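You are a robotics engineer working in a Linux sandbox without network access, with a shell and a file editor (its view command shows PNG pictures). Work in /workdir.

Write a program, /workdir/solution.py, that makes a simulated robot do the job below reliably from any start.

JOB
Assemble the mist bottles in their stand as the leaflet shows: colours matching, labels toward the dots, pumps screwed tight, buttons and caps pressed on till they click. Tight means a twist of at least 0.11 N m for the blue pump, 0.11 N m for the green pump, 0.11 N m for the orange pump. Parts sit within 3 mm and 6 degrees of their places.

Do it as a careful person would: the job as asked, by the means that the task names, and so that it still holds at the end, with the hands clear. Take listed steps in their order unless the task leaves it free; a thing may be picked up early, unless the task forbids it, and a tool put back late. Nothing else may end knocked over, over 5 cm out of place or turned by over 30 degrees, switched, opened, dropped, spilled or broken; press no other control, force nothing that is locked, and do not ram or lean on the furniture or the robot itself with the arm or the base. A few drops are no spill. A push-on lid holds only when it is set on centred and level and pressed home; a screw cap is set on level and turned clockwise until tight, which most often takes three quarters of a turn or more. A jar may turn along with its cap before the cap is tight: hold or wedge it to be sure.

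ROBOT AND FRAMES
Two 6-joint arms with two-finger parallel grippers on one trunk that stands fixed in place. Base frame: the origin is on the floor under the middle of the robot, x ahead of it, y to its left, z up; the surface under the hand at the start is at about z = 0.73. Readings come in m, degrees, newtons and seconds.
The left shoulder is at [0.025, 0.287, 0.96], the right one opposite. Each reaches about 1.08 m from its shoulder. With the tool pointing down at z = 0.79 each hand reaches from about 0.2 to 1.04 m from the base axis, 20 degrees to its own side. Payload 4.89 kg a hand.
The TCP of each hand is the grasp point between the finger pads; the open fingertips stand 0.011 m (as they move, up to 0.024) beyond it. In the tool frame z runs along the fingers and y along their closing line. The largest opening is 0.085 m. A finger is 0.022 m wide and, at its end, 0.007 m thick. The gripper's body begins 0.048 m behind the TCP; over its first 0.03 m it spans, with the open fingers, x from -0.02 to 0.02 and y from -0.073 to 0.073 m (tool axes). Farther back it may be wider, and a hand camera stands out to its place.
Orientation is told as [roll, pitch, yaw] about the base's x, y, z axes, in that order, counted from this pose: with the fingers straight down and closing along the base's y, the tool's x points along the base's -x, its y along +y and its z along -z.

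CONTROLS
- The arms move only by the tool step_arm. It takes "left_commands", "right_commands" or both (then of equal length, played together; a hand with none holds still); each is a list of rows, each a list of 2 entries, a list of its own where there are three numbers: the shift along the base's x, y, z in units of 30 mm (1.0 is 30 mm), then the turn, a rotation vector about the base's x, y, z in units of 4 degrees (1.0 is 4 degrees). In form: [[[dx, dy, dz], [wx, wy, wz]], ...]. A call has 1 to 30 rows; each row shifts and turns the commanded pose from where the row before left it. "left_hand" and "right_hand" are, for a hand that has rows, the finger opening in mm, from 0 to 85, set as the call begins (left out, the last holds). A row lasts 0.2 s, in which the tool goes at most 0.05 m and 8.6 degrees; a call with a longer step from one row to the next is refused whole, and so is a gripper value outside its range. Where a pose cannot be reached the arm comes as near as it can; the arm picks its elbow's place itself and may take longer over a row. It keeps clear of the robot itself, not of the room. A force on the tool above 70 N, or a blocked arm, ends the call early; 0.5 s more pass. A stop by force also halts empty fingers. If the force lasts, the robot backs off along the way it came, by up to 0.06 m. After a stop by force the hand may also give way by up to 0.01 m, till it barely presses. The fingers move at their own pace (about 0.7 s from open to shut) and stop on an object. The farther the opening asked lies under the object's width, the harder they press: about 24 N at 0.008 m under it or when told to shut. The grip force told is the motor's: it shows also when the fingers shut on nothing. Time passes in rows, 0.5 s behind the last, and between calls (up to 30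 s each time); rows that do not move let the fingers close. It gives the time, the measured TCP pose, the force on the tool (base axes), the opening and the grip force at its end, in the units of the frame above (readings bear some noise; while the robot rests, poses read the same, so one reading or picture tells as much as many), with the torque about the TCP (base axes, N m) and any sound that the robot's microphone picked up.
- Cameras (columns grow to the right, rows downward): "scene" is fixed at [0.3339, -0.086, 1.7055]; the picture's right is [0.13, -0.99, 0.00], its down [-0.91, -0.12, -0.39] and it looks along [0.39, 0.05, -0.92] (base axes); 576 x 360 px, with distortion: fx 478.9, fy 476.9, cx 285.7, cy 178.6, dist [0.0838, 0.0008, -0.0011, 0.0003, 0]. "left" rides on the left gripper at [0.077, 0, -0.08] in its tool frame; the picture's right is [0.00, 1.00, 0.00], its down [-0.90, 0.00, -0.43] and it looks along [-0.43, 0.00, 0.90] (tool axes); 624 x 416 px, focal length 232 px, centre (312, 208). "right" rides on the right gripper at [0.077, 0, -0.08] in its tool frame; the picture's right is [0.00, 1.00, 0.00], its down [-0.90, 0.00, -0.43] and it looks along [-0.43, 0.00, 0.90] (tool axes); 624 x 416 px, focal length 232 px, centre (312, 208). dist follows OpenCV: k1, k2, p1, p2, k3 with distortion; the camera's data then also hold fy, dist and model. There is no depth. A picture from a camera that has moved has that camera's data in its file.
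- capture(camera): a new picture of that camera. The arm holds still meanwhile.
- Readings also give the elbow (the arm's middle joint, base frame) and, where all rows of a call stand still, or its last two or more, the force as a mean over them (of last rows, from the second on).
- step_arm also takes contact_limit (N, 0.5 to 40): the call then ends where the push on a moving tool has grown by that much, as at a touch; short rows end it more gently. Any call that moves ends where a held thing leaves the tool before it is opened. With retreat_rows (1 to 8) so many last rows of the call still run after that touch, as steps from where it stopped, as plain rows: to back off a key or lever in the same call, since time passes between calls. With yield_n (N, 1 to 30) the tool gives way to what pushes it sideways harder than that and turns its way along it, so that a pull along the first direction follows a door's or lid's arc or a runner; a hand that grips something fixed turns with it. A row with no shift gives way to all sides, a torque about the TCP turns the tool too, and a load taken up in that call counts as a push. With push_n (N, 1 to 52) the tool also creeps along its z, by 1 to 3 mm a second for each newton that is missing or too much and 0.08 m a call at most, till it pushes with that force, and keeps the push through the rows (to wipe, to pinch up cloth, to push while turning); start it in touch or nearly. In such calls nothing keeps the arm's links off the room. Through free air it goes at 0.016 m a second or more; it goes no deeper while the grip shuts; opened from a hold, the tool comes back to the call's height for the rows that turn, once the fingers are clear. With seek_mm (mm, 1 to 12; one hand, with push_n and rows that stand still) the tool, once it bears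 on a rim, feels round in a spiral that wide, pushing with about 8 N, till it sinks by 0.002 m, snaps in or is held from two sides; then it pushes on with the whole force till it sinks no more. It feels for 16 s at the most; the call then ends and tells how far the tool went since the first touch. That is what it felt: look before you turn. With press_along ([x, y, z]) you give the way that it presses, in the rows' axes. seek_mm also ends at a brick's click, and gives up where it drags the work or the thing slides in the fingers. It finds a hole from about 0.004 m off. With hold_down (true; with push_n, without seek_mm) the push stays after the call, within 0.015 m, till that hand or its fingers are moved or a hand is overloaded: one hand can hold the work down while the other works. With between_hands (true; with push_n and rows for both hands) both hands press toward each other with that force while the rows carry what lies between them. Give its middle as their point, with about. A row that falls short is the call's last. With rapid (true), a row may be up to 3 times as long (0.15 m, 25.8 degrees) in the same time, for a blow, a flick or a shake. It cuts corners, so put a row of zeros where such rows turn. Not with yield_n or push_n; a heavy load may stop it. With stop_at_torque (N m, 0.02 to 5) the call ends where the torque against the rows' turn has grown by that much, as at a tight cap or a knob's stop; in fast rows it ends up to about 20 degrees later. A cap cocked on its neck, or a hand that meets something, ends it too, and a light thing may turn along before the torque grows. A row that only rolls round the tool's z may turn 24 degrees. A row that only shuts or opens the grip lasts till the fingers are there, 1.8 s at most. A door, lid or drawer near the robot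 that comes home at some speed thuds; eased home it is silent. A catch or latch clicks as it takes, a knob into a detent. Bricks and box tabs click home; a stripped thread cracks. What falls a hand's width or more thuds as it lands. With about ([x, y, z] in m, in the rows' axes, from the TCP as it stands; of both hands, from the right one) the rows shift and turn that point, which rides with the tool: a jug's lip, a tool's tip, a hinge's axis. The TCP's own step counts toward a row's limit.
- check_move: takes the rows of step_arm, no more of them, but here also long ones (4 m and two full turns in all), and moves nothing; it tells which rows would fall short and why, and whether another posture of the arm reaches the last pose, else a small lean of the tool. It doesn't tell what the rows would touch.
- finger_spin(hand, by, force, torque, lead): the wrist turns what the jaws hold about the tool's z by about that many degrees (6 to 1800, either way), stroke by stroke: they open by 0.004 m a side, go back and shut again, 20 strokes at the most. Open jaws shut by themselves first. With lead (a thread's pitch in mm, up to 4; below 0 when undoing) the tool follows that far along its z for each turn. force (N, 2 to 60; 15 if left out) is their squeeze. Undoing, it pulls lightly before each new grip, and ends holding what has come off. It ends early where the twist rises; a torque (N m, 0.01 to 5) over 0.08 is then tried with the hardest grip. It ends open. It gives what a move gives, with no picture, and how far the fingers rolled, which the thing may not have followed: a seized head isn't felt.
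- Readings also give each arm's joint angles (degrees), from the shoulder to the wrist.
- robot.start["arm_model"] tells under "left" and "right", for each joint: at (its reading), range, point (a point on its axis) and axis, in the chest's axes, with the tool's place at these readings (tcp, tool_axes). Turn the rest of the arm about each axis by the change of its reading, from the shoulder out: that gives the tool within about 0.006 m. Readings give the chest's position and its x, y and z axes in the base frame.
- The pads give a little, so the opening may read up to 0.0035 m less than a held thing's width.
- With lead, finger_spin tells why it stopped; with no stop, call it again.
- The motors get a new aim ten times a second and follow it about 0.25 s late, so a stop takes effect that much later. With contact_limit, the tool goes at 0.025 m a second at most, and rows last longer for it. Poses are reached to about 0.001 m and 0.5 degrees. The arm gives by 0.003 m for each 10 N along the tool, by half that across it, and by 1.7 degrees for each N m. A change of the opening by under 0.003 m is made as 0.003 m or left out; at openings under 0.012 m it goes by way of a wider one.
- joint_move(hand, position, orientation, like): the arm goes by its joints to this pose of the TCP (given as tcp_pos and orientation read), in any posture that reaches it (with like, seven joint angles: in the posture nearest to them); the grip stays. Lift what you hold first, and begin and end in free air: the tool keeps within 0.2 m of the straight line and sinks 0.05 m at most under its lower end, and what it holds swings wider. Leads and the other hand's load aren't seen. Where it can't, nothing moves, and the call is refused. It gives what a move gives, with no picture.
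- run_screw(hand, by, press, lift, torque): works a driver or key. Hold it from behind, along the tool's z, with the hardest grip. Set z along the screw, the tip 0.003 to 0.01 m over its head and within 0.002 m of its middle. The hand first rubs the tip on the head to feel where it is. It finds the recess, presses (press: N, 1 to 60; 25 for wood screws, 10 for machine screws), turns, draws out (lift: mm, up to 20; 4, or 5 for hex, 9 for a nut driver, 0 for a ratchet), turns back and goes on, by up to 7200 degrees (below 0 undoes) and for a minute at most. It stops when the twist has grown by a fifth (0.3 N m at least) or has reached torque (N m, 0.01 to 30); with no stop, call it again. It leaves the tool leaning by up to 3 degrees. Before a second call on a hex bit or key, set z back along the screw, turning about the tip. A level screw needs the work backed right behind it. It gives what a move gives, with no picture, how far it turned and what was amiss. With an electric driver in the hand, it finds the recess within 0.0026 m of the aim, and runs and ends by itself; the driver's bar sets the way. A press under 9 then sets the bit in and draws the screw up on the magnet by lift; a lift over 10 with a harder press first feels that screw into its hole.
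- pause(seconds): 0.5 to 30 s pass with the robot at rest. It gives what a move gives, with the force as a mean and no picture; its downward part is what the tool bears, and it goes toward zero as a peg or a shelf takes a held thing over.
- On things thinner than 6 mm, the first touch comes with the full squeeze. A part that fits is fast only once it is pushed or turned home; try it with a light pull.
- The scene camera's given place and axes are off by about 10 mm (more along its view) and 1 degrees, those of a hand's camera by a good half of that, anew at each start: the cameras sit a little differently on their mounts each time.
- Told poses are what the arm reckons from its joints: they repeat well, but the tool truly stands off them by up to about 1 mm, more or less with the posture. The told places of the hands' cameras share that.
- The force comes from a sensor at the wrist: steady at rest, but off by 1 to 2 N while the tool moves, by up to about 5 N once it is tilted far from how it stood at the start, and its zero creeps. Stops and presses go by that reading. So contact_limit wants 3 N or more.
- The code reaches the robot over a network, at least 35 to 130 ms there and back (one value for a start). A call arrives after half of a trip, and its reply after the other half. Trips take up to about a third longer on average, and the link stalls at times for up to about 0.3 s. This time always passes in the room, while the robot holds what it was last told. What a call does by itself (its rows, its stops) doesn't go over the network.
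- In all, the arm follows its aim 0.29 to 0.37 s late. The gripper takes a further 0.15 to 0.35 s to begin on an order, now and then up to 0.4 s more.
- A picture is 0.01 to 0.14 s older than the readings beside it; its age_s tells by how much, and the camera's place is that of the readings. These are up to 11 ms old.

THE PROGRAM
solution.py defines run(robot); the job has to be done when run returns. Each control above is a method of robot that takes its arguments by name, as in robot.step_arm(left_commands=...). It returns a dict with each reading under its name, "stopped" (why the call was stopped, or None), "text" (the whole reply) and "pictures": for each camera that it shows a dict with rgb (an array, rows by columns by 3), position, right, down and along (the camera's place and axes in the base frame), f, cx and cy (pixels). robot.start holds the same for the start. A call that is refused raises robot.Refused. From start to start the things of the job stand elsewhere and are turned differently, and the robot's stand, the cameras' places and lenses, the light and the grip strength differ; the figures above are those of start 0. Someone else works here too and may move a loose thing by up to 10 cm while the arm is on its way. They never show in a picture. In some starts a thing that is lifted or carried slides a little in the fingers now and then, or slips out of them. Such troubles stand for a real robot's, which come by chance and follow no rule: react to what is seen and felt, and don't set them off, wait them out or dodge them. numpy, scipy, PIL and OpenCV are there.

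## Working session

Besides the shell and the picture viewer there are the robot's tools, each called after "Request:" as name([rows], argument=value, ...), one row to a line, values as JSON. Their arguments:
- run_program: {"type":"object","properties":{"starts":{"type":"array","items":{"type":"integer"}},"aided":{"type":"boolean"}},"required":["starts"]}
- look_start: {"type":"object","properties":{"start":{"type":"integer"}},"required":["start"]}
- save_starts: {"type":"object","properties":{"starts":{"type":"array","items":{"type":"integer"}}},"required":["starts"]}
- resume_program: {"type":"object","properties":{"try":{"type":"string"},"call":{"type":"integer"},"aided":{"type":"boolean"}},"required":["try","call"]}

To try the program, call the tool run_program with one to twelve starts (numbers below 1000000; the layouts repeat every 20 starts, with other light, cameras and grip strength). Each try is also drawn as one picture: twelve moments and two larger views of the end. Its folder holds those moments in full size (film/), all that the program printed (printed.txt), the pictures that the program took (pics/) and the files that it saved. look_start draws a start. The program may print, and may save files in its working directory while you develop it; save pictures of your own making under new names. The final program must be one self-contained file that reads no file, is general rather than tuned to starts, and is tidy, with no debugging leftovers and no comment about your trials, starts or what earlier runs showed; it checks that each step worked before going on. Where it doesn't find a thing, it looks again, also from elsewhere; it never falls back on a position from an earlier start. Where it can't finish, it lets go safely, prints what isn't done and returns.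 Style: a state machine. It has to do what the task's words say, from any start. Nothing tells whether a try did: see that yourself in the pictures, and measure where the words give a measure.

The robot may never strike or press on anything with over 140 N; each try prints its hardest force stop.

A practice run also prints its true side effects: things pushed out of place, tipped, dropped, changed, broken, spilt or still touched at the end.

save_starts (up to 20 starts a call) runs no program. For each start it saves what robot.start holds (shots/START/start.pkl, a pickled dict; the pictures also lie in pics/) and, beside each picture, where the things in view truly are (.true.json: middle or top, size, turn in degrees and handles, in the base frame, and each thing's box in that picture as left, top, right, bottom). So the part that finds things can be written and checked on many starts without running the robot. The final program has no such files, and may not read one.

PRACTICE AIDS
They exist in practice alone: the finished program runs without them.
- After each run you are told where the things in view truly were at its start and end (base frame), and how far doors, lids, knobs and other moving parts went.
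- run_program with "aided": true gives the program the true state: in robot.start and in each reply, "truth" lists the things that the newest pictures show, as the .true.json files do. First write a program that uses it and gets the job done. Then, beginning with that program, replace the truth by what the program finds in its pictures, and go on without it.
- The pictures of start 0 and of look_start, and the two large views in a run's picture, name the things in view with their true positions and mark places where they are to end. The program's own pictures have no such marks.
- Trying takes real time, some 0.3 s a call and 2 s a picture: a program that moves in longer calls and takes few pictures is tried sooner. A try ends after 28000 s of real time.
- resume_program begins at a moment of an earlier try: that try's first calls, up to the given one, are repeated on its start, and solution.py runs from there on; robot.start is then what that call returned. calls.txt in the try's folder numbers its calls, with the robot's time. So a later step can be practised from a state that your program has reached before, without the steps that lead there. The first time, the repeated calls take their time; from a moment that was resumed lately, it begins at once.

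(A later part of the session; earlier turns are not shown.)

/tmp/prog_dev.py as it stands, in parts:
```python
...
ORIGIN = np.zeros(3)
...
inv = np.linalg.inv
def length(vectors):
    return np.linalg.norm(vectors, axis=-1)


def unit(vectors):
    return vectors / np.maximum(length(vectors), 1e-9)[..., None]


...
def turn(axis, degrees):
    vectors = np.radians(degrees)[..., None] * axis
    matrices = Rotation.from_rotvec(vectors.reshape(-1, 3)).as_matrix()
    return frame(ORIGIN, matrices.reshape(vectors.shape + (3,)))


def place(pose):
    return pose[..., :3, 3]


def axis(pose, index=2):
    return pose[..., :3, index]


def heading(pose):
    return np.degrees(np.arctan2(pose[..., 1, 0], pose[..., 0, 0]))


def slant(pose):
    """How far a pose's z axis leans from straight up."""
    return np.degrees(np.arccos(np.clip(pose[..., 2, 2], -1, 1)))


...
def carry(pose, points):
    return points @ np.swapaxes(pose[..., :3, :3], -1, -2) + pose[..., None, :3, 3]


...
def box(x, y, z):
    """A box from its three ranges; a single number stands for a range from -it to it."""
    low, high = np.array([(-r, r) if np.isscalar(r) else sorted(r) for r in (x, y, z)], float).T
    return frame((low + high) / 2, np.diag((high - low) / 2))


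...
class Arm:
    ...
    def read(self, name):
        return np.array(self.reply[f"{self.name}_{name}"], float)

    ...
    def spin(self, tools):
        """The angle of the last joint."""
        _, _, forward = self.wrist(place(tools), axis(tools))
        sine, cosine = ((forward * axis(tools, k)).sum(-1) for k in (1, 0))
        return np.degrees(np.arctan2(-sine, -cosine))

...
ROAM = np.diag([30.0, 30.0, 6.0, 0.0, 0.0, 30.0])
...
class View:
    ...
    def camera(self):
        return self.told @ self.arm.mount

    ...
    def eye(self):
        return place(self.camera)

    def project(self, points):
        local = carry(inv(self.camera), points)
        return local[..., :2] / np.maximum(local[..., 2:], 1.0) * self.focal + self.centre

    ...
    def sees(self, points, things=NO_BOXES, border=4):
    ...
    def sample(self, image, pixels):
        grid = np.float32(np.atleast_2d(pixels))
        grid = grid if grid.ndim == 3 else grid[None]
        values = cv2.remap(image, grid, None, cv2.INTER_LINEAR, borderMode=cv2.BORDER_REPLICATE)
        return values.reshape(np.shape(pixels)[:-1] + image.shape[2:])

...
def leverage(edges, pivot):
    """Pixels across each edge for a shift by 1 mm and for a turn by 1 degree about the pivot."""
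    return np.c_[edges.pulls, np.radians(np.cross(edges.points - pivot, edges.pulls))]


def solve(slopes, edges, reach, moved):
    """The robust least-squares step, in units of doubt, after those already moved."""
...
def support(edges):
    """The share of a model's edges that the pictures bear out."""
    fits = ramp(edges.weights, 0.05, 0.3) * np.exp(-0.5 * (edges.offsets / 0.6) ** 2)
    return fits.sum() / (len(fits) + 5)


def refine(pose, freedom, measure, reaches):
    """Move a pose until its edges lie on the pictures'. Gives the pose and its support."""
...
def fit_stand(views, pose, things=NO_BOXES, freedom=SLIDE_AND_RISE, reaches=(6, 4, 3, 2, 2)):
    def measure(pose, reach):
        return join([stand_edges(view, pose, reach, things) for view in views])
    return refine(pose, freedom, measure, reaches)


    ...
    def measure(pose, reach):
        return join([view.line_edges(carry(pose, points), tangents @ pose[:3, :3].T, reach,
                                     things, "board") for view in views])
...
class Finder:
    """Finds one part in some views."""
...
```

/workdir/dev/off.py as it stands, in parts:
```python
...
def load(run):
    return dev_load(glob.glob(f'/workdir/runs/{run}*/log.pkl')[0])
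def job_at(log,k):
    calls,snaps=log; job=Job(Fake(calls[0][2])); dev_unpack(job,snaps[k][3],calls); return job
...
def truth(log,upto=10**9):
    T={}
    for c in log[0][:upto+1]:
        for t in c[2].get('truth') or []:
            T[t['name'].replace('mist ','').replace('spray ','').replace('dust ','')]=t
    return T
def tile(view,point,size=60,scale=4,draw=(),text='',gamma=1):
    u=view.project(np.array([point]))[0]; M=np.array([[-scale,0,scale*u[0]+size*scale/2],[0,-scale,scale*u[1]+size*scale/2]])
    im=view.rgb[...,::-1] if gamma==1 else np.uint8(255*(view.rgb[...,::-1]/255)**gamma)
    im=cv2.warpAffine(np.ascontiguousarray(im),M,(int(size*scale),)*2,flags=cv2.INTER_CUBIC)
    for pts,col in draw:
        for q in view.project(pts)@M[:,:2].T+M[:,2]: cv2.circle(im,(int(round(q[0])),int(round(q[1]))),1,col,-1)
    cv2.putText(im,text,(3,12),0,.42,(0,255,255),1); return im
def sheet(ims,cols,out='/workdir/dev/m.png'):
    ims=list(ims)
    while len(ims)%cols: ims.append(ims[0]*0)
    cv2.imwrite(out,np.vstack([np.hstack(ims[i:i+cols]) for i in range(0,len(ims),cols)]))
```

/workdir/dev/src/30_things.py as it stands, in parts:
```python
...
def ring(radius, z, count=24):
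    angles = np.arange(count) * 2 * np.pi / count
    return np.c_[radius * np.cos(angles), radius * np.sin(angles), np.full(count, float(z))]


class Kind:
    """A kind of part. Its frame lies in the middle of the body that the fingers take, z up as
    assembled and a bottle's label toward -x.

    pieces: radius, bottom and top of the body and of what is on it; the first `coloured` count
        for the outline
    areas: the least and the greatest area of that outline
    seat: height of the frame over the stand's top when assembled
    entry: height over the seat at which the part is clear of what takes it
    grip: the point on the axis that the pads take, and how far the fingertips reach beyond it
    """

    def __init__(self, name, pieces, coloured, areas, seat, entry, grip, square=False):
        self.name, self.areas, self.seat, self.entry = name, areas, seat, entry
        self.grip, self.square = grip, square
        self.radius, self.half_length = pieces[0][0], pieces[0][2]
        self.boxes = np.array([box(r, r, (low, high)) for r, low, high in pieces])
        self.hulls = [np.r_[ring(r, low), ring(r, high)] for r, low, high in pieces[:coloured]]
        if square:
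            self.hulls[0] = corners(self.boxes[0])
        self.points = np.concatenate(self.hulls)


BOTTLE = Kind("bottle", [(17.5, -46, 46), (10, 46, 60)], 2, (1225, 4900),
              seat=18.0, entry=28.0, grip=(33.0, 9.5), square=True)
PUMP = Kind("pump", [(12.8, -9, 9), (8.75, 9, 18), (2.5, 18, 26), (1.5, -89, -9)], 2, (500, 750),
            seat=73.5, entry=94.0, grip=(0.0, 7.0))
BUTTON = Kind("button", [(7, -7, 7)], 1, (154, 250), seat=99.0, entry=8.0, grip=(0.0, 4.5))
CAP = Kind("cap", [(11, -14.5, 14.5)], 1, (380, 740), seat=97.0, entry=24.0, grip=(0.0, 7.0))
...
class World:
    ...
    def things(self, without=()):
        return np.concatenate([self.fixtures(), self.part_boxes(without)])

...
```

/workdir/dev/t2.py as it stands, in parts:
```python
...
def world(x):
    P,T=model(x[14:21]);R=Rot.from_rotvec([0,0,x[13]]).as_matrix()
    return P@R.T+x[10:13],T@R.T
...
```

Request:
run_program(starts=[2,9,16,4], aided=true)

```text
start 2: the program ran to its end; ended at 241 s after 95 calls; force stops 0; side effects: none; picture: runs/011_start2/film.png
truly, at the start (base frame, m): blue mist bottle middle [0.591, 0.242, 0.795], turned 121.0 degrees; green mist bottle middle [0.671, 0.141, 0.795], turned 125.0 degrees; orange mist bottle middle [0.727, 0.199, 0.795], turned 92.0 degrees; blue pump middle [0.7, -0.33, 0.807], turned -90.0 degrees; blue spray button middle [0.463, -0.151, 0.749], turned 176.0 degrees; blue dust cap middle [0.508, -0.233, 0.753], turned -123.0 degrees; green pump middle [0.7, -0.22, 0.807], turned -90.0 degrees; green spray button middle [0.425, -0.331, 0.737], turned -169.0 degrees; green dust cap middle [0.578, -0.376, 0.753], turned 160.0 degrees; orange pump middle [0.7, -0.275, 0.807], turned -90.0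 degrees; orange spray button middle [0.738, -0.325, 0.749], turned 131.0 degrees; orange dust cap middle [0.762, -0.291, 0.753], turned -176.0 degrees; bottle stand middle [0.569, -0.05, 0.76], turned -90.0 degrees; mist bottle board middle [0.615, -0.05, 0.78], turned -90.0 degrees; mist bottle leaflet middle [0.883, -0.05, 0.863], turned -90.0 degrees
truly, at the end (base frame, m): blue mist bottle middle [0.591, 0.242, 0.795], turned 121.0 degrees; green mist bottle middle [0.671, 0.141, 0.795], turned 125.0 degrees; orange mist bottle middle [0.727, 0.199, 0.795], turned 92.0 degrees; blue pump middle [0.7, -0.33, 0.807], turned -90.0 degrees; blue spray button middle [0.463, -0.151, 0.749], turned 176.0 degrees; blue dust cap middle [0.508, -0.233, 0.753], turned -123.0 degrees; green pump middle [0.7, -0.22, 0.807], turned -90.0 degrees; green spray button middle [0.425, -0.331, 0.737], turned -169.0 degrees; green dust cap middle [0.578, -0.376, 0.753], turned 160.0 degrees; orange pump middle [0.7, -0.275, 0.807], turned -90.0 degrees; orange spray button middle [0.738, -0.325, 0.749], turned 131.0 degrees; orange dust cap middle [0.762, -0.291, 0.753], turned -176.0 degrees; bottle stand middle [0.569, -0.05, 0.76], turned -90.0 degrees; mist bottle board middle [0.615, -0.05, 0.78], turned -90.0 degrees; mist bottle leaflet middle [0.883, -0.05, 0.863], turned -90.0 degrees
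truly, parts that move: light switch rocker turns from -7 (shut) to 7 (open) degrees: 7 at the start, 7 to 7 on the way, 7 at the end
[0] t=0 real=1 cpu=2 FIND_STAND  left
[4] t=5 real=14 cpu=6 CALIBRATE  left
[30] t=63 real=90 cpu=25 SURVEY  right
[30] t=63 real=90 cpu=25 CHOOSE  right
green cap [ 579.3 -375.8  751.9] 90 0.47
[38] t=101 real=114 cpu=27 LOOK green cap right
green button [ 425.8 -331.4  735.8] 90 0.51
[45] t=118 real=130 cpu=28 LOOK green button right
orange button [ 738.5 -325.   748.1] 0 0.63
[53] t=145 real=151 cpu=31 LOOK orange button right
orange pump [ 763.2 -287.9  752.5] 90 0.38
[59] t=159 real=164 cpu=34 LOOK orange pump right
orange cap [ 703.4 -273.8  839.4] 90 0.24
[65] t=173 real=175 cpu=36 LOOK orange cap right
blue cap [ 508.5 -233.7  752.2] 90 0.6
[71] t=190 real=190 cpu=37 LOOK blue cap right
blue button [ 463.8 -151.1  747.8] 0 0.49
[78] t=206 real=206 cpu=39 LOOK blue button right
setback green bottle there is no viewpoint
green bottle [696.4 160.9 758.7] 90 0.18
[83] t=219 real=219 cpu=41 LOOK green bottle left
orange bottle [726.1 200.9 786.6] 0 0.4
[89] t=229 real=230 cpu=43 LOOK orange bottle left
blue bottle [589.7 243.7 785.8] 0 0.41
[95] t=241 real=242 cpu=46 LOOK blue bottle left

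start 9: the program ran to its end; ended at 232 s after 92 calls; force stops 0; side effects: none; picture: runs/011_start9/film.png
truly, at the start (base frame, m): blue mist bottle middle [0.656, 0.341, 0.795], turned -103.0 degrees; green mist bottle middle [0.731, -0.004, 0.795], turned -169.0 degrees; orange mist bottle middle [0.428, 0.18, 0.747], turned 101.0 degrees; blue pump middle [0.75, -0.23, 0.807], turned -90.0 degrees; blue spray button middle [0.515, -0.262, 0.749], turned 39.0 degrees; blue dust cap middle [0.635, -0.08, 0.753], turned 165.0 degrees; green pump middle [0.75, -0.12, 0.807], turned -90.0 degrees; green spray button middle [0.692, -0.301, 0.737], turned 147.0 degrees; green dust cap middle [0.84, -0.276, 0.746], turned 21.0 degrees; orange pump middle [0.75, -0.175, 0.807], turned -90.0 degrees; orange spray button middle [0.542, 0.07, 0.749], turned 143.0 degrees; orange dust cap middle [0.618, -0.237, 0.753], turned -130.0 degrees; bottle stand middle [0.619, 0.05, 0.76], turned -90.0 degrees; mist bottle board middle [0.665, 0.05, 0.78], turned -90.0 degrees; mist bottle leaflet middle [0.933, 0.05, 0.863], turned -90.0 degrees
truly, at the end (base frame, m): blue mist bottle middle [0.656, 0.341, 0.795], turned -103.0 degrees; green mist bottle middle [0.731, -0.004, 0.795], turned -169.0 degrees; orange mist bottle middle [0.428, 0.18, 0.747], turned 101.0 degrees; blue pump middle [0.75, -0.23, 0.807], turned -90.0 degrees; blue spray button middle [0.515, -0.262, 0.749], turned 39.0 degrees; blue dust cap middle [0.635, -0.08, 0.753], turned 165.0 degrees; green pump middle [0.75, -0.12, 0.807], turned -90.0 degrees; green spray button middle [0.692, -0.301, 0.737], turned 147.0 degrees; green dust cap middle [0.84, -0.276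, 0.746], turned 21.0 degrees; orange pump middle [0.75, -0.175, 0.807], turned -90.0 degrees; orange spray button middle [0.542, 0.07, 0.749], turned 143.0 degrees; orange dust cap middle [0.618, -0.237, 0.753], turned -130.0 degrees; mist bottle board middle [0.665, 0.05, 0.78], turned -90.0 degrees; bottle stand middle [0.619, 0.05, 0.76], turned -90.0 degrees; mist bottle leaflet middle [0.933, 0.05, 0.863], turned -90.0 degrees
[0] t=0 real=1 cpu=1 FIND_STAND  left
[4] t=5 real=14 cpu=6 CALIBRATE  left
[28] t=60 real=87 cpu=27 SURVEY  right
[30] t=81 real=98 cpu=28 CHOOSE  right
green button [ 693.  -299.9  736. ] 0 0.41
[37] t=100 real=113 cpu=30 LOOK green button right
green cap [ 840.7 -279.5  740.3] 90 0.18
[43] t=120 real=128 cpu=32 LOOK green cap right
blue button [ 515.6 -261.3  747.2] 0 0.48
[49] t=136 real=142 cpu=35 LOOK blue button right
orange cap [ 619.4 -237.   751.9] 90 0.41
[55] t=150 real=153 cpu=37 LOOK orange cap right
orange pump [ 750.5 -174.1  836.2] 0 0.39
[61] t=163 real=167 cpu=41 LOOK orange pump right
blue cap [635.5 -79.2 751.8] 90 0.58
[67] t=176 real=180 cpu=43 LOOK blue cap right
green bottle [730.8  -2.6 785.3] 0 0.41
[73] t=189 real=194 cpu=47 LOOK green bottle right
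orange button [542.2  69.5 748.2] 0 0.64
[80] t=206 real=212 cpu=48 LOOK orange button left
orange bottle [435.4 180.1 746.7] 90 0.38
[86] t=220 real=226 cpu=51 LOOK orange bottle left
blue bottle [656.1 341.2 786.2] 0 0.35
[92] t=232 real=237 cpu=54 LOOK blue bottle left

start 16: the program ran to its end; ended at 308 s after 117 calls; force stops 0; side effects: none; picture: runs/011_start16/film.png
truly, at the start (base frame, m): blue mist bottle middle [0.605, 0.215, 0.795], turned -126.0 degrees; green mist bottle middle [0.706, -0.038, 0.795], turned 72.0 degrees; orange mist bottle middle [0.767, 0.263, 0.795], turned 158.0 degrees; blue pump middle [0.75, -0.33, 0.807], turned -90.0 degrees; blue spray button middle [0.813, -0.408, 0.739], turned 72.0 degrees; blue dust cap middle [0.547, -0.252, 0.753], turned -176.0 degrees; green pump middle [0.75, -0.22, 0.807], turned -90.0 degrees; green spray button middle [0.506, -0.135, 0.749], turned -58.0 degrees; green dust cap middle [0.527, -0.19, 0.753], turned 177.0 degrees; orange pump middle [0.75, -0.275, 0.807], turned -90.0 degrees; orange spray button middle [0.508, -0.221, 0.749], turned -175.0 degrees; orange dust cap middle [0.791, -0.315, 0.753], turned -44.0 degrees; bottle stand middle [0.619, -0.05, 0.76], turned -90.0 degrees; mist bottle board middle [0.665, -0.05, 0.78], turned -90.0 degrees
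truly, at the end (base frame, m): blue mist bottle middle [0.605, 0.215, 0.795], turned -126.0 degrees; green mist bottle middle [0.706, -0.038, 0.795], turned 72.0 degrees; orange mist bottle middle [0.767, 0.263, 0.795], turned 158.0 degrees; blue pump middle [0.75, -0.33, 0.807], turned -90.0 degrees; blue spray button middle [0.813, -0.408, 0.739], turned 72.0 degrees; blue dust cap middle [0.547, -0.252, 0.753], turned -176.0 degrees; green pump middle [0.75, -0.22, 0.807], turned -90.0 degrees; green spray button middle [0.506, -0.135, 0.749], turned -58.0 degrees; green dust cap middle [0.527, -0.19, 0.753], turned 177.0 degrees; orange pump middle [0.75, -0.275, 0.807], turned -90.0 degrees; orange spray button middle [0.508, -0.221, 0.749], turned -175.0 degrees; orange dust cap middle [0.791, -0.315, 0.753], turned -44.0 degrees; mist bottle leaflet middle [0.933, -0.05, 0.863], turned -90.0 degrees; mist bottle board middle [0.665, -0.05, 0.78], turned -90.0 degrees; bottle stand middle [0.619, -0.05, 0.76], turned -90.0 degrees
truly, parts that move: light switch rocker turns from -7 (shut) to 7 (open) degrees: 7 at the start, 7 to 7 on the way, 7 at the end
[0] t=0 real=1 cpu=2 FIND_STAND  left
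[4] t=5 real=14 cpu=6 CALIBRATE  left
[28] t=60 real=85 cpu=22 SURVEY  right
The green cap was not found.
[60] t=166 real=185 cpu=48 CHOOSE  left
blue button [ 812.7 -406.8  735.9] 90 0.28
[67] t=189 real=204 cpu=49 LOOK blue button right
blue cap [ 749.5 -328.2  839.3] 90 0.27
[73] t=208 real=221 cpu=52 LOOK blue cap right
orange cap [ 791.6 -316.1  751.4] 90 0.54
[80] t=228 real=238 cpu=53 LOOK orange cap right
orange pump [ 751.3 -274.5  835.9] 0 0.41
[86] t=239 real=249 cpu=56 LOOK orange pump right
orange button [ 508.5 -220.5  747.5] 0 0.5
[92] t=254 real=263 cpu=58 LOOK orange button right
green button [ 506.3 -134.7  746.6] 0 0.58
[98] t=267 real=273 cpu=59 LOOK green button right
green bottle [707.4 -37.  784. ] 0 0.42
[104] t=279 real=286 cpu=62 LOOK green bottle right
blue bottle [605.8 215.  786. ] 0 0.43
[111] t=294 real=301 cpu=65 LOOK blue bottle left
orange bottle [766.6 264.  786.7] 0 0.45
[117] t=308 real=312 cpu=68 LOOK orange bottle left

start 4: the program ran to its end; ended at 277 s after 102 calls; force stops 0; side effects: none; picture: runs/011_start4/film.png
truly, at the start (base frame, m): blue mist bottle middle [0.566, 0.279, 0.795], turned 167.0 degrees; green mist bottle middle [0.755, 0.165, 0.795], turned -21.0 degrees; orange mist bottle middle [0.412, 0.244, 0.747], turned 83.0 degrees; blue pump middle [0.75, -0.23, 0.807], turned -90.0 degrees; blue spray button middle [0.598, -0.253, 0.749], turned 171.0 degrees; blue dust cap middle [0.539, -0.255, 0.753], turned -112.0 degrees; green pump middle [0.75, -0.12, 0.807], turned -90.0 degrees; green spray button middle [0.625, -0.087, 0.749], turned -67.0 degrees; green dust cap middle [0.711, -0.31, 0.744], turned -101.0 degrees; orange pump middle [0.75, -0.175, 0.807],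 turned -90.0 degrees; orange spray button middle [0.515, -0.115, 0.749], turned -71.0 degrees; orange dust cap middle [0.689, -0.185, 0.753], turned -105.0 degrees; bottle stand middle [0.619, 0.05, 0.76], turned -90.0 degrees; mist bottle board middle [0.665, 0.05, 0.78], turned -90.0 degrees
truly, at the end (base frame, m): blue mist bottle middle [0.566, 0.279, 0.795], turned 167.0 degrees; green mist bottle middle [0.755, 0.165, 0.795], turned -21.0 degrees; orange mist bottle middle [0.412, 0.244, 0.747], turned 83.0 degrees; blue pump middle [0.75, -0.23, 0.807], turned -121.0 degrees; blue spray button middle [0.598, -0.253, 0.749], turned 171.0 degrees; blue dust cap middle [0.539, -0.257, 0.753], turned -108.0 degrees; green pump middle [0.75, -0.12, 0.807], turned -90.0 degrees; green spray button middle [0.625, -0.087, 0.749], turned -67.0 degrees; green dust cap middle [0.711, -0.31, 0.744], turned -101.0 degrees; orange pump middle [0.75, -0.175, 0.807], turned -90.0 degrees; orange spray button middle [0.515, -0.115, 0.749], turned -71.0 degrees; orange dust cap middle [0.688, -0.187, 0.753], turned -109.0 degrees; bottle stand middle [0.619, 0.05, 0.76], turned -90.0 degrees; mist bottle board middle [0.665, 0.05, 0.78], turned -90.0 degrees
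[0] t=0 real=0 cpu=2 FIND_STAND  left
[4] t=5 real=14 cpu=6 CALIBRATE  left
[28] t=59 real=87 cpu=24 SURVEY  right
The orange button was not found.
The blue cap was not found.
The green cap was not found.
[57] t=164 real=190 cpu=60 CHOOSE  left
blue button [ 597.6 -252.8  748. ] 0 0.63
[64] t=184 real=208 cpu=62 LOOK blue button right
orange cap [ 689.6 -185.1  752.7] 90 0.53
[71] t=210 real=227 cpu=64 LOOK orange cap right
orange pump [ 749.4 -175.   838.7] 0 0.44
[77] t=221 real=239 cpu=66 LOOK orange pump right
green button [624.2 -86.8 748.7] 0 0.59
[83] t=234 real=252 cpu=68 LOOK green button right
green bottle [755.7 166.8 786.3] 0 0.36
[90] t=253 real=268 cpu=71 LOOK green bottle left
orange bottle [420.4 243.4 746.2] 90 0.38
[96] t=264 real=280 cpu=75 LOOK orange bottle left
blue bottle [566.8 280.  786.4] 0 0.35
[102] t=277 real=292 cpu=77 LOOK blue bottle left
```

```bash
cd /workdir/dev; cat > t11.py <<'E'
from off import *
ims=[]
for run in sys.argv[2:]:
    log=load(run)
    for k,s in enumerate(log[1]):
        if s[1]!='LOOK': continue
        job=job_at(log,k);p=job.part
        if p.kind.name not in sys.argv[1].split(','): continue
        for v in (job.close_views+job.close_views[-1:]*3)[:3]:
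            f=Finder(job.world,p,[v]);e=f.measure(p.pose,2)
            good=(e.weights>.2)&(abs(e.offsets)<.7)
            size=2.3*v.focal*length(p.kind.points).max()/length(v.eye-place(p.pose))*1.2
            ims.append(tile(v,place(p.pose),size,200/size,[(e.points[good],(0,255,0)),(e.points[~good],(0,0,255))],f'{run[4:]} {p.name} {support(e):.2f}')[:199,:199])
sheet(ims,9)
E
python t11.py button,cap 011_start2 011_start9 011_start16 011_start4
```

```text
(no output)
```

View /workdir/dev/m.png

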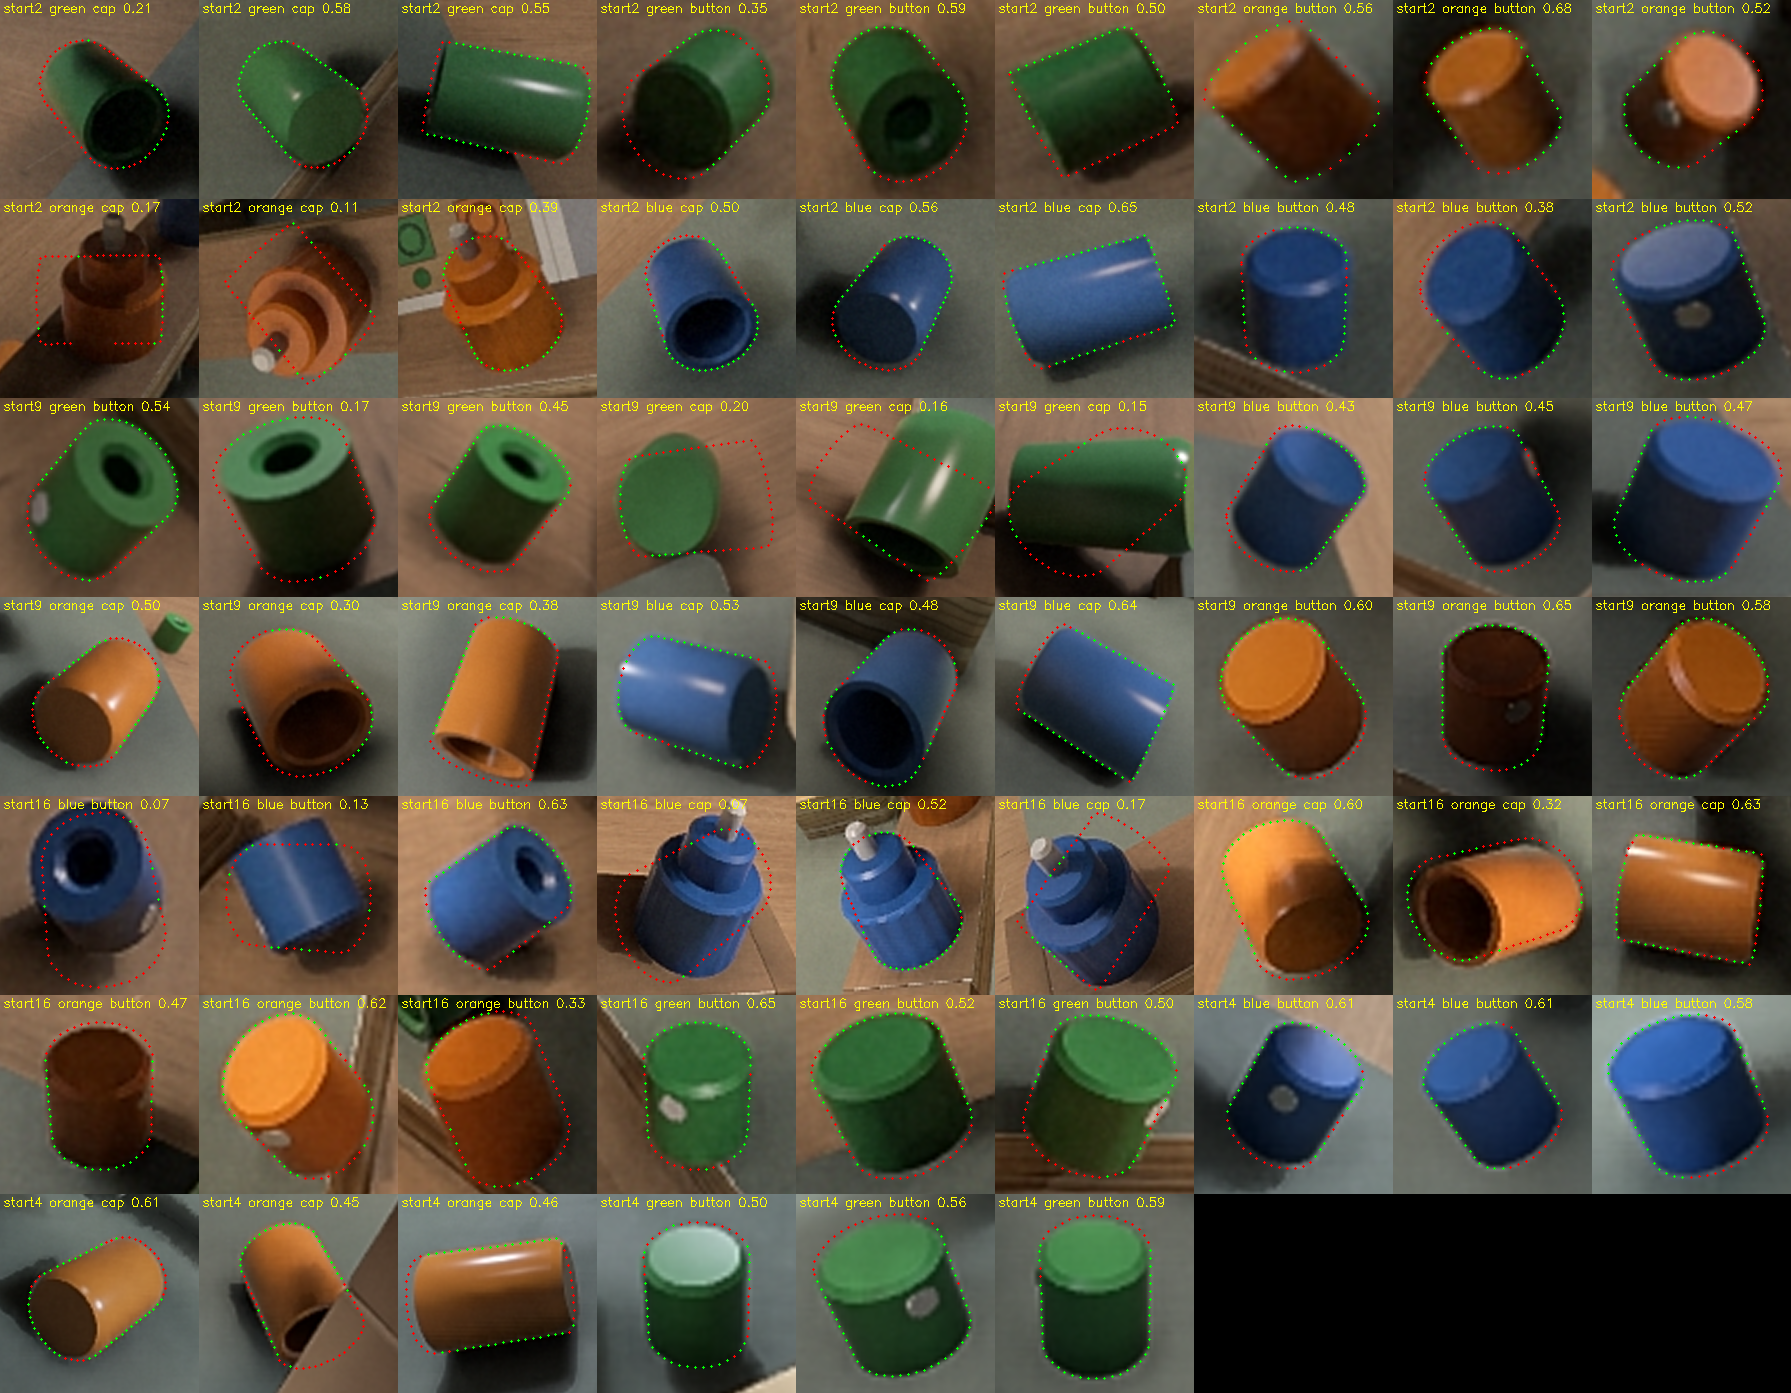

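```bash
cd /workdir/dev; cat > t12.py <<'E'
from off import *
from scipy.optimize import least_squares
items=[]
for run in ['011_start2','011_start9','011_start16','011_start4']:
    log=load(run);T=truth(log)
    for k,s in enumerate(log[1]):
        if s[1]!='LOOK': continue
        job=job_at(log,k);p=job.part
        t=T[p.name];err=place(p.pose)-1000*np.array(t['centre'])
        if length(err[:2])>9 or not job.close_views or (t['tilt']%90>3 and t['tilt']%90<87): continue
        items.append((run,job,p,t))
def ratio(v,p,pose,sign,hole,things):
    k=p.kind
    inner=np.concatenate([ring(hole*f,sign*k.half_length,12) for f in(.2,.45,.7)]);rim=ring((hole+k.radius)/2+(.3 if k is BUTTON else 0),sign*k.half_length,24)
    a,b=carry(pose,inner),carry(pose,rim);c=sign*axis(pose)@unit(v.eye-place(pose))
    if c<.3 or v.sees(np.r_[a,b],things).mean()<.9: return None
    A,B=(v.sample(v.tone,v.project(x)).sum(-1)**2 for x in(a,b))
    return round(float(c),2),round(float(np.median(A)/np.median(B)),2)
for run,job,p,t in items:
    if p.kind in(BUTTON,CAP):
        th=job.world.things([p])
        r={s:[x for v in job.close_views if (x:=ratio(v,p,p.pose,s,2.7 if p.kind is BUTTON else 8.75,th))] for s in(1,-1)}
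        print(run[4:],p.name,t['tilt'],r)
        m={s:np.mean([x[1] for x in r[s]]) if r[s] else .8 for s in r}
        if m[1]<m[-1]: p.pose=p.pose@turn(X,180.)
def shape(kind,q):
    if kind is BUTTON: r,lo,hi,c=q; return [np.r_[ring(r,lo),ring(r,hi-c),ring(r-c,hi)]]
    if kind is CAP: r,r2,lo,hi,c=q; return [np.r_[ring(r,lo),ring(r2,hi-c),ring(r2-c,hi)]]
    if kind is PUMP: r,hi,r2,hi2,c=q; return [np.r_[ring(r,-9),ring(r,hi-c),ring(r-c,hi)],np.r_[ring(r2,9),ring(r2,hi2-c),ring(r2-c,hi2)]]
    h,top,c,r,hi=q
    sq=lambda z:np.array([(sx*(h-c*a),sy*(h-c*(1-a)),z) for sx in(-1,1) for sy in(-1,1) for a in(0,1)])
    return [np.r_[sq(-46),sq(top)],np.r_[ring(r,46),ring(r,hi)]]
for kind,q in((BUTTON,[7,-7,7,.8]),(CAP,[11,10.5,-14.5,14.5,.6]),(PUMP,[12.8,9,8.75,18,.6]),(BOTTLE,[17.5,46,.5,10,60])):
    q=np.array(q,float);its=[(job,p,v,p.pose.copy()) for _,job,p,_ in items if p.kind is kind for v in job.close_views]
    for it in range(5):
        kind.hulls=shape(kind,q);J=[];R=[];W=[];S=[];D=[]
        for n,(job,p,v,pose) in enumerate(its):
            f=Finder(job.world,p,[v]);fr=np.c_[np.r_[v.camera[:3,:2].T*3,[ORIGIN]],[ORIGIN,ORIGIN,Z*1]]
            pose,b=refine(pose,fr,f.measure,(3,2,2));its[n]=job,p,v,pose;S.append(b);D.append(length(place(pose)-place(p.pose)))
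            e=f.measure(pose,2)
            # slopes by support function
            nn=unit(e.pulls)@pose[:3,:3];loc=carry(inv(pose),e.points);H0=shape(kind,q)
            own=np.argmin([np.abs((nn@h.T).max(1)-(nn*loc).sum(1)) for h in H0],0)
            sup=lambda H:np.array([(nn@h.T).max(1) for h in H])[own,np.arange(len(own))]
            j=np.stack([(sup(shape(kind,q+.05*d))-sup(H0))/.05*length(e.pulls) for d in np.eye(len(q))],1)
            A=leverage(e,place(pose))@fr.T;w=e.weights/(1+(e.offsets/.7)**2)**2
            Pj=A@np.linalg.solve(A.T@(w[:,None]*A)+np.eye(3),A.T*w)
            J.append(j-Pj@j);R.append(e.offsets-Pj@e.offsets);W.append(w)
        J,R,W=map(np.concatenate,(J,R,W));q+=np.linalg.solve(J.T@(W[:,None]*J)+np.eye(len(q))*3,J.T@(W*R))
    print(kind.name,q,'support',np.percentile(S,[10,50,90]),'shift',np.percentile(D,[50,90,100]),'rms',np.sqrt((W*R*R).sum()/W.sum()))
E
python t12.py; python t11.py bottle,pump 011_start2 011_start9 011_start4
```

```text
start2 green cap 90 {1: [(0.81, 0.12)], -1: [(0.81, 0.94)]}
start2 green button 90 {1: [(0.8, 0.97)], -1: [(0.84, 0.26)]}
start2 orange button 0 {1: [(0.36, 0.96), (0.57, 1.0), (0.77, 1.05)], -1: []}
start2 blue cap 90 {1: [(0.82, 0.67)], -1: [(0.83, 0.13)]}
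start2 blue button 0 {1: [(0.67, 0.99), (0.75, 0.94), (0.62, 1.05)], -1: []}
start9 green button 180 {1: [(0.73, 0.03), (0.66, 0.02), (0.56, 0.15)], -1: []}
start9 blue button 0 {1: [(0.58, 1.01), (0.6, 1.04), (0.61, 1.01)], -1: []}
start9 orange cap 90 {1: [(0.83, 0.25), (0.37, 0.87)], -1: [(0.82, 0.76)]}
start9 blue cap 90 {1: [(0.53, 0.62)], -1: [(0.81, 0.14)]}
start9 orange button 0 {1: [(0.78, 1.02), (0.7, 1.01), (0.75, 0.99)], -1: []}
start16 orange cap 90 {1: [(0.78, 0.67)], -1: [(0.79, 0.38)]}
start16 orange button 0 {1: [(0.73, 1.03), (0.78, 1.03), (0.6, 0.95)], -1: []}
start16 green button 0 {1: [(0.73, 0.97), (0.68, 1.0), (0.67, 1.01)], -1: []}
start4 blue button 0 {1: [(0.59, 1.3), (0.6, 1.01), (0.63, 0.95)], -1: []}
start4 orange cap 90 {1: [(0.59, 1.1)], -1: [(0.77, 0.66)]}
start4 green button 0 {1: [(0.69, 1.07), (0.64, 0.96), (0.63, 1.02)], -1: []}
button [ 6.85 -7.18  6.74  0.69] support [0.62 0.78 0.87] shift [0.58 0.76 0.83] rms 0.22222265548292902
cap [ 10.89  10.82 -14.    14.79   1.16] support [0.46 0.66 0.77] shift [0.47 0.91 1.84] rms 0.2822413933511139
pump [12.67  9.08  8.14 17.81  0.9 ] support [0.44 0.58 0.69] shift [0.58 1.25 1.82] rms 0.2854601124181153
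bottle [17.3  46.18  1.52  9.2  60.13] support [0.4  0.54 0.73] shift [0.71 1.17 1.49] rms 0.3158406223844859
```

View /workdir/dev/m.png

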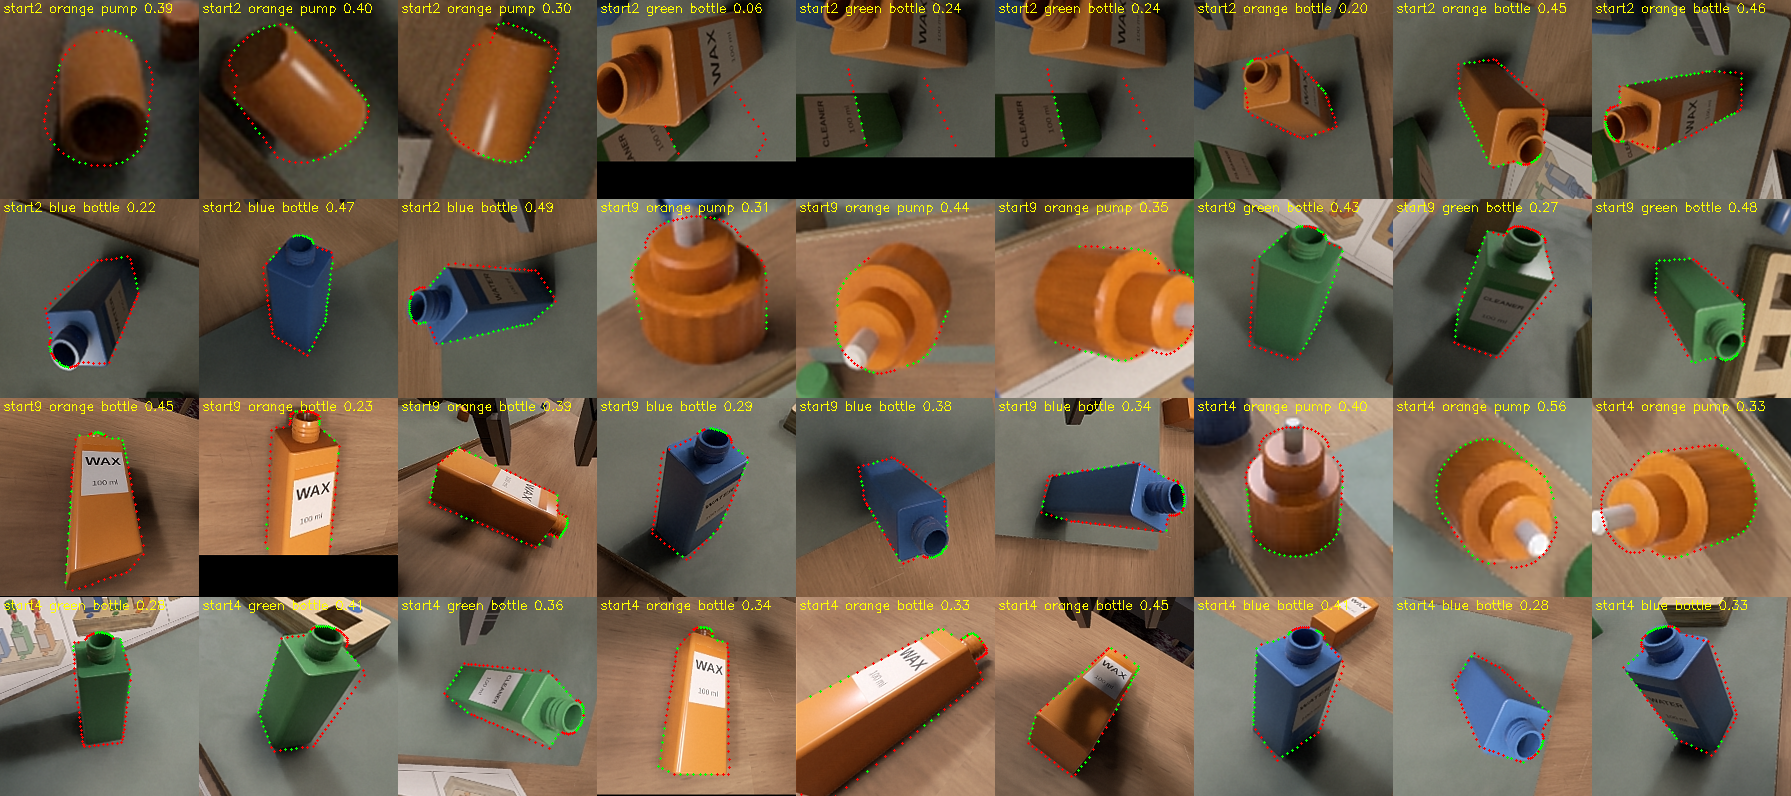

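```bash
cd /workdir/dev; python - <<'E'
s=open('src/30_things.py').read()
old=s[s.index('class Kind:'):s.index('KINDS = ')]
new='''def barrel(radius, bottom, top, chamfer):
    return np.r_[ring(radius, bottom), ring(radius, top - chamfer), ring(radius - chamfer, top)]


def rounded_block(half, rounding, half_length):
    edge = ring(rounding, 0, 12) @ turn(Z, 15.0)[:3, :3]
    edge += np.sign(edge) * (half - rounding)
    return np.r_[edge - half_length * Z, edge + half_length * Z]


class Kind:
    """A kind of part. Its frame lies in the middle of the body that the fingers take, z up as
    assembled and a bottle's label toward -x.

    pieces: half width, bottom and top of the body and of what is on it
    hulls: corner points of the convex solids that show its colour
    areas: the least and the greatest area of their outline
    seat: height of the frame over the stand's top when assembled
    entry: height over the seat at which the part is clear of what takes it
    grip: the point on the axis that the pads take, and how far the fingertips reach beyond it
    bore: radius of the hole in its lower end
    """

    def __init__(self, name, pieces, hulls, areas, seat, entry, grip, bore=None, square=False):
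        self.name, self.hulls, self.areas, self.seat = name, hulls, areas, seat
        self.entry, self.grip, self.bore, self.square = entry, grip, bore, square
        self.radius, _, self.half_length = pieces[0]
        self.boxes = np.array([box(half, half, (low, high)) for half, low, high in pieces])
        self.points = np.concatenate(hulls)


BOTTLE = Kind("bottle", [(17.5, -46, 46), (10, 46, 60)],
              [rounded_block(17.4, 2.5, 46), barrel(9.3, 46, 60, 0.3)], (1225, 4900),
              seat=18.0, entry=28.0, grip=(33.0, 9.5), square=True)
PUMP = Kind("pump", [(12.8, -9, 9), (8.75, 9, 18), (2.5, 18, 26), (1.5, -89, -9)],
            [barrel(12.7, -9, 9, 0.8), barrel(8.2, 9, 18, 0.8)], (500, 750),
            seat=73.5, entry=94.0, grip=(0.0, 7.0))
BUTTON = Kind("button", [(7, -7, 7)], [barrel(6.9, -7, 7, 0.7)], (154, 250),
              seat=99.0, entry=8.0, grip=(0.0, 4.5), bore=2.7)
CAP = Kind("cap", [(11, -14.5, 14.5)], [barrel(10.9, -14.4, 14.4, 1.1)], (380, 740),
           seat=97.0, entry=24.0, grip=(0.0, 7.0), bore=8.75)
'''
open('src/30_things.py','w').write(s.replace(old,new))
E
cat > t13.py <<'E'
from off import *
for run in ['011_start2','011_start9','011_start16','011_start4']:
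    log=load(run);T=truth(log);job=job_at(log,2);w=job.world
    tr=1000*np.array(T['mist bottle board']['centre'])*[1,1,0]+[-46,0,778]
    print(run,'stand',place(w.stand)-tr,'board',place(w.board)-tr-[46,0,-36],heading(w.board).round(2))
    for arm in job.arms:
        V=[v for v in job.views if v.arm is arm][1:]
        s,b=fit_stand(V,w.stand)
        print(' ',arm.name,len(V),'mount',place(arm.mount),Rotation.from_matrix(arm.mount[:3,:3]).as_rotvec(degrees=True),'stand',place(s)-tr,round(b,2))
        for v in V:
            s1,b=fit_stand([v],s,freedom=ROAM,reaches=(3,2,2))
            print('     ',place(s1)-place(s),round(heading(s1)-heading(s),2),round(b,2),'spin',round(arm.spin(v.tool)),round(180-slant(v.tool)),log[0][v.call][2]['pictures'][arm.name]['age_s'])
E
python t13.py
```

```text
Traceback (most recent call last):
  File "/workdir/dev/t13.py", line 4, in <module>
    tr=1000*np.array(T['mist bottle board']['centre'])*[1,1,0]+[-46,0,778]
                     ~^^^^^^^^^^^^^^^^^^^^^
KeyError: 'mist bottle board'
```

```bash
cd /workdir/dev; sed -i "s/T\['mist bottle board'\]/T['bottle board']/" t13.py; python t13.py
```

```text
011_start2 stand [ 0.96 -0.06 -0.97] board [ 0.79  1.47 -0.97] 0.27
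  left 6 mount [-0.17  7.31 -0.53] [-0.32 -0.5   0.42] stand [-0.55  0.93 -0.13] 0.92
      [-0.11 -0.02  0.05] 0.05 0.89 spin 34 25 0.103
      [0.05 0.06 0.15] -0.0 0.91 spin 22 25 0.09
      [0.08 0.03 0.15] -0.02 0.91 spin 104 20 0.1
      [-0.   -0.08 -0.23] -0.05 0.91 spin -54 25 0.114
      [-0.05  0.01  0.01] 0.01 0.92 spin -55 28 0.082
      [-0.06 -0.11 -0.09] 0.0 0.9 spin -133 15 0.101
  right 6 mount [-0.64 -8.95 -9.41] [ 0.02 -0.27 -0.02] stand [ 0.96 -0.06 -0.97] 0.91
      [-0.08 -0.04  0.08] 0.03 0.89 spin -27 25 0.09
      [0.15 0.04 0.25] 0.02 0.92 spin -16 25 0.09
      [ 0.11  0.07 -0.17] 0.02 0.91 spin -96 20 0.086
      [-0.02 -0.25  0.11] -0.01 0.87 spin 64 25 0.091
      [0.07 0.05 0.02] -0.01 0.92 spin 61 28 0.095
      [-0.24 -0.01 -0.25] -0.0 0.9 spin 140 15 0.114
011_start9 stand [ 0.43  0.91 -1.48] board [ 0.36  0.26 -1.48] -0.05
  left 6 mount [ 5.18 -4.59 -2.71] [ 0.3  -0.06 -0.61] stand [ 0.47 -0.56  0.23] 0.93
      [-0.03  0.13  0.03] 0.05 0.9 spin 24 25 0.091
      [-0.02  0.   -0.18] -0.09 0.93 spin 15 25 0.082
      [ 0.02 -0.11  0.22] 0.02 0.92 spin 95 20 0.1
      [-0.04  0.08  0.11] -0.01 0.91 spin -64 25 0.098
      [-0.03 -0.07  0.11] 0.06 0.93 spin -65 28 0.086
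      [-0.15 -0.03 -0.21] -0.01 0.91 spin -141 15 0.097
  right 5 mount [ 5.88 -7.26  8.93] [-0.14 -0.81  0.09] stand [ 0.44  0.9  -1.49] 0.86
      [-0.07 -0.1   0.38] 0.08 0.85 spin -32 25 0.078
      [-0.22 -0.04  0.19] 0.04 0.89 spin -103 20 0.083
      [-0.15  0.19 -0.09] 0.06 0.85 spin 55 25 0.081
      [-0.24  0.    0.22] 0.04 0.88 spin 58 28 0.089
      [ 0.08  0.05 -0.35] -0.05 0.88 spin 134 15 0.087
011_start16 stand [ 0.88  0.02 -1.77] board [ 0.63 -3.29 -1.77] -0.73
  left 5 mount [ 0.18 -3.06 -5.07] [ 0.72 -0.1   0.29] stand [ 0.08 -0.67  0.46] 0.91
      [ 0.28  0.12 -0.13] 0.05 0.89 spin 31 25 0.093
      [-0.14 -0.09  0.19] 0.01 0.92 spin 102 20 0.1
      [-0.1   0.19  0.15] -0.02 0.89 spin -55 25 0.09
      [-0.08 -0.08  0.09] 0.07 0.93 spin -59 28 0.109
      [ 0.02  0.02 -0.04] -0.06 0.91 spin -134 15 0.094
  right 6 mount [-1.84  1.38 -3.82] [-0.62 -0.34 -0.23] stand [ 0.88  0.02 -1.78] 0.91
      [-0.24  0.09  0.43] -0.02 0.9 spin -24 25 0.097
      [0.09 0.19 0.02] -0.01 0.9 spin -15 25 0.086
      [-0.22 -0.11  0.02] 0.02 0.92 spin -94 20 0.101
      [-0.07  0.1  -0.05] 0.03 0.91 spin 65 25 0.111
      [ 0.04 -0.1   0.27] 0.08 0.92 spin 65 28 0.087
      [-0.09 -0.02 -0.41] -0.05 0.92 spin 142 15 0.105
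011_start4 stand [-0.66  0.08 -0.53] board [ 1.42  1.33 -0.53] 0.29
  left 6 mount [-2.72 -1.33  4.1 ] [0.85 0.25 0.07] stand [ 1.41  0.34 -0.41] 0.92
      [-0.04 -0.03 -0.01] 0.01 0.89 spin 23 25 0.027
      [-0.06 -0.08 -0.34] 0.01 0.92 spin 15 25 0.027
      [-0.15  0.02  0.13] 0.0 0.92 spin 93 20 0.048
      [ 0.07 -0.06  0.09] 0.04 0.91 spin -65 25 0.019
      [-0.07 -0.    0.22] -0.03 0.91 spin -66 28 0.04
      [0.03 0.11 0.1 ] 0.0 0.92 spin -142 15 0.018
  right 5 mount [ -1.8   -5.43 -10.6 ] [-0.52 -0.25  0.61] stand [-0.65  0.08 -0.52] 0.93
      [0.02 0.09 0.03] 0.04 0.9 spin -32 25 0.026
      [-0.09 -0.03 -0.08] 0.0 0.92 spin -103 20 0.021
      [ 0.03 -0.05  0.24] -0.04 0.9 spin 56 25 0.042
      [-0.09 -0.06  0.1 ] 0.03 0.92 spin 58 28 0.029
      [-0.04 -0.01 -0.17] -0.02 0.93 spin 134 15 0.027
```

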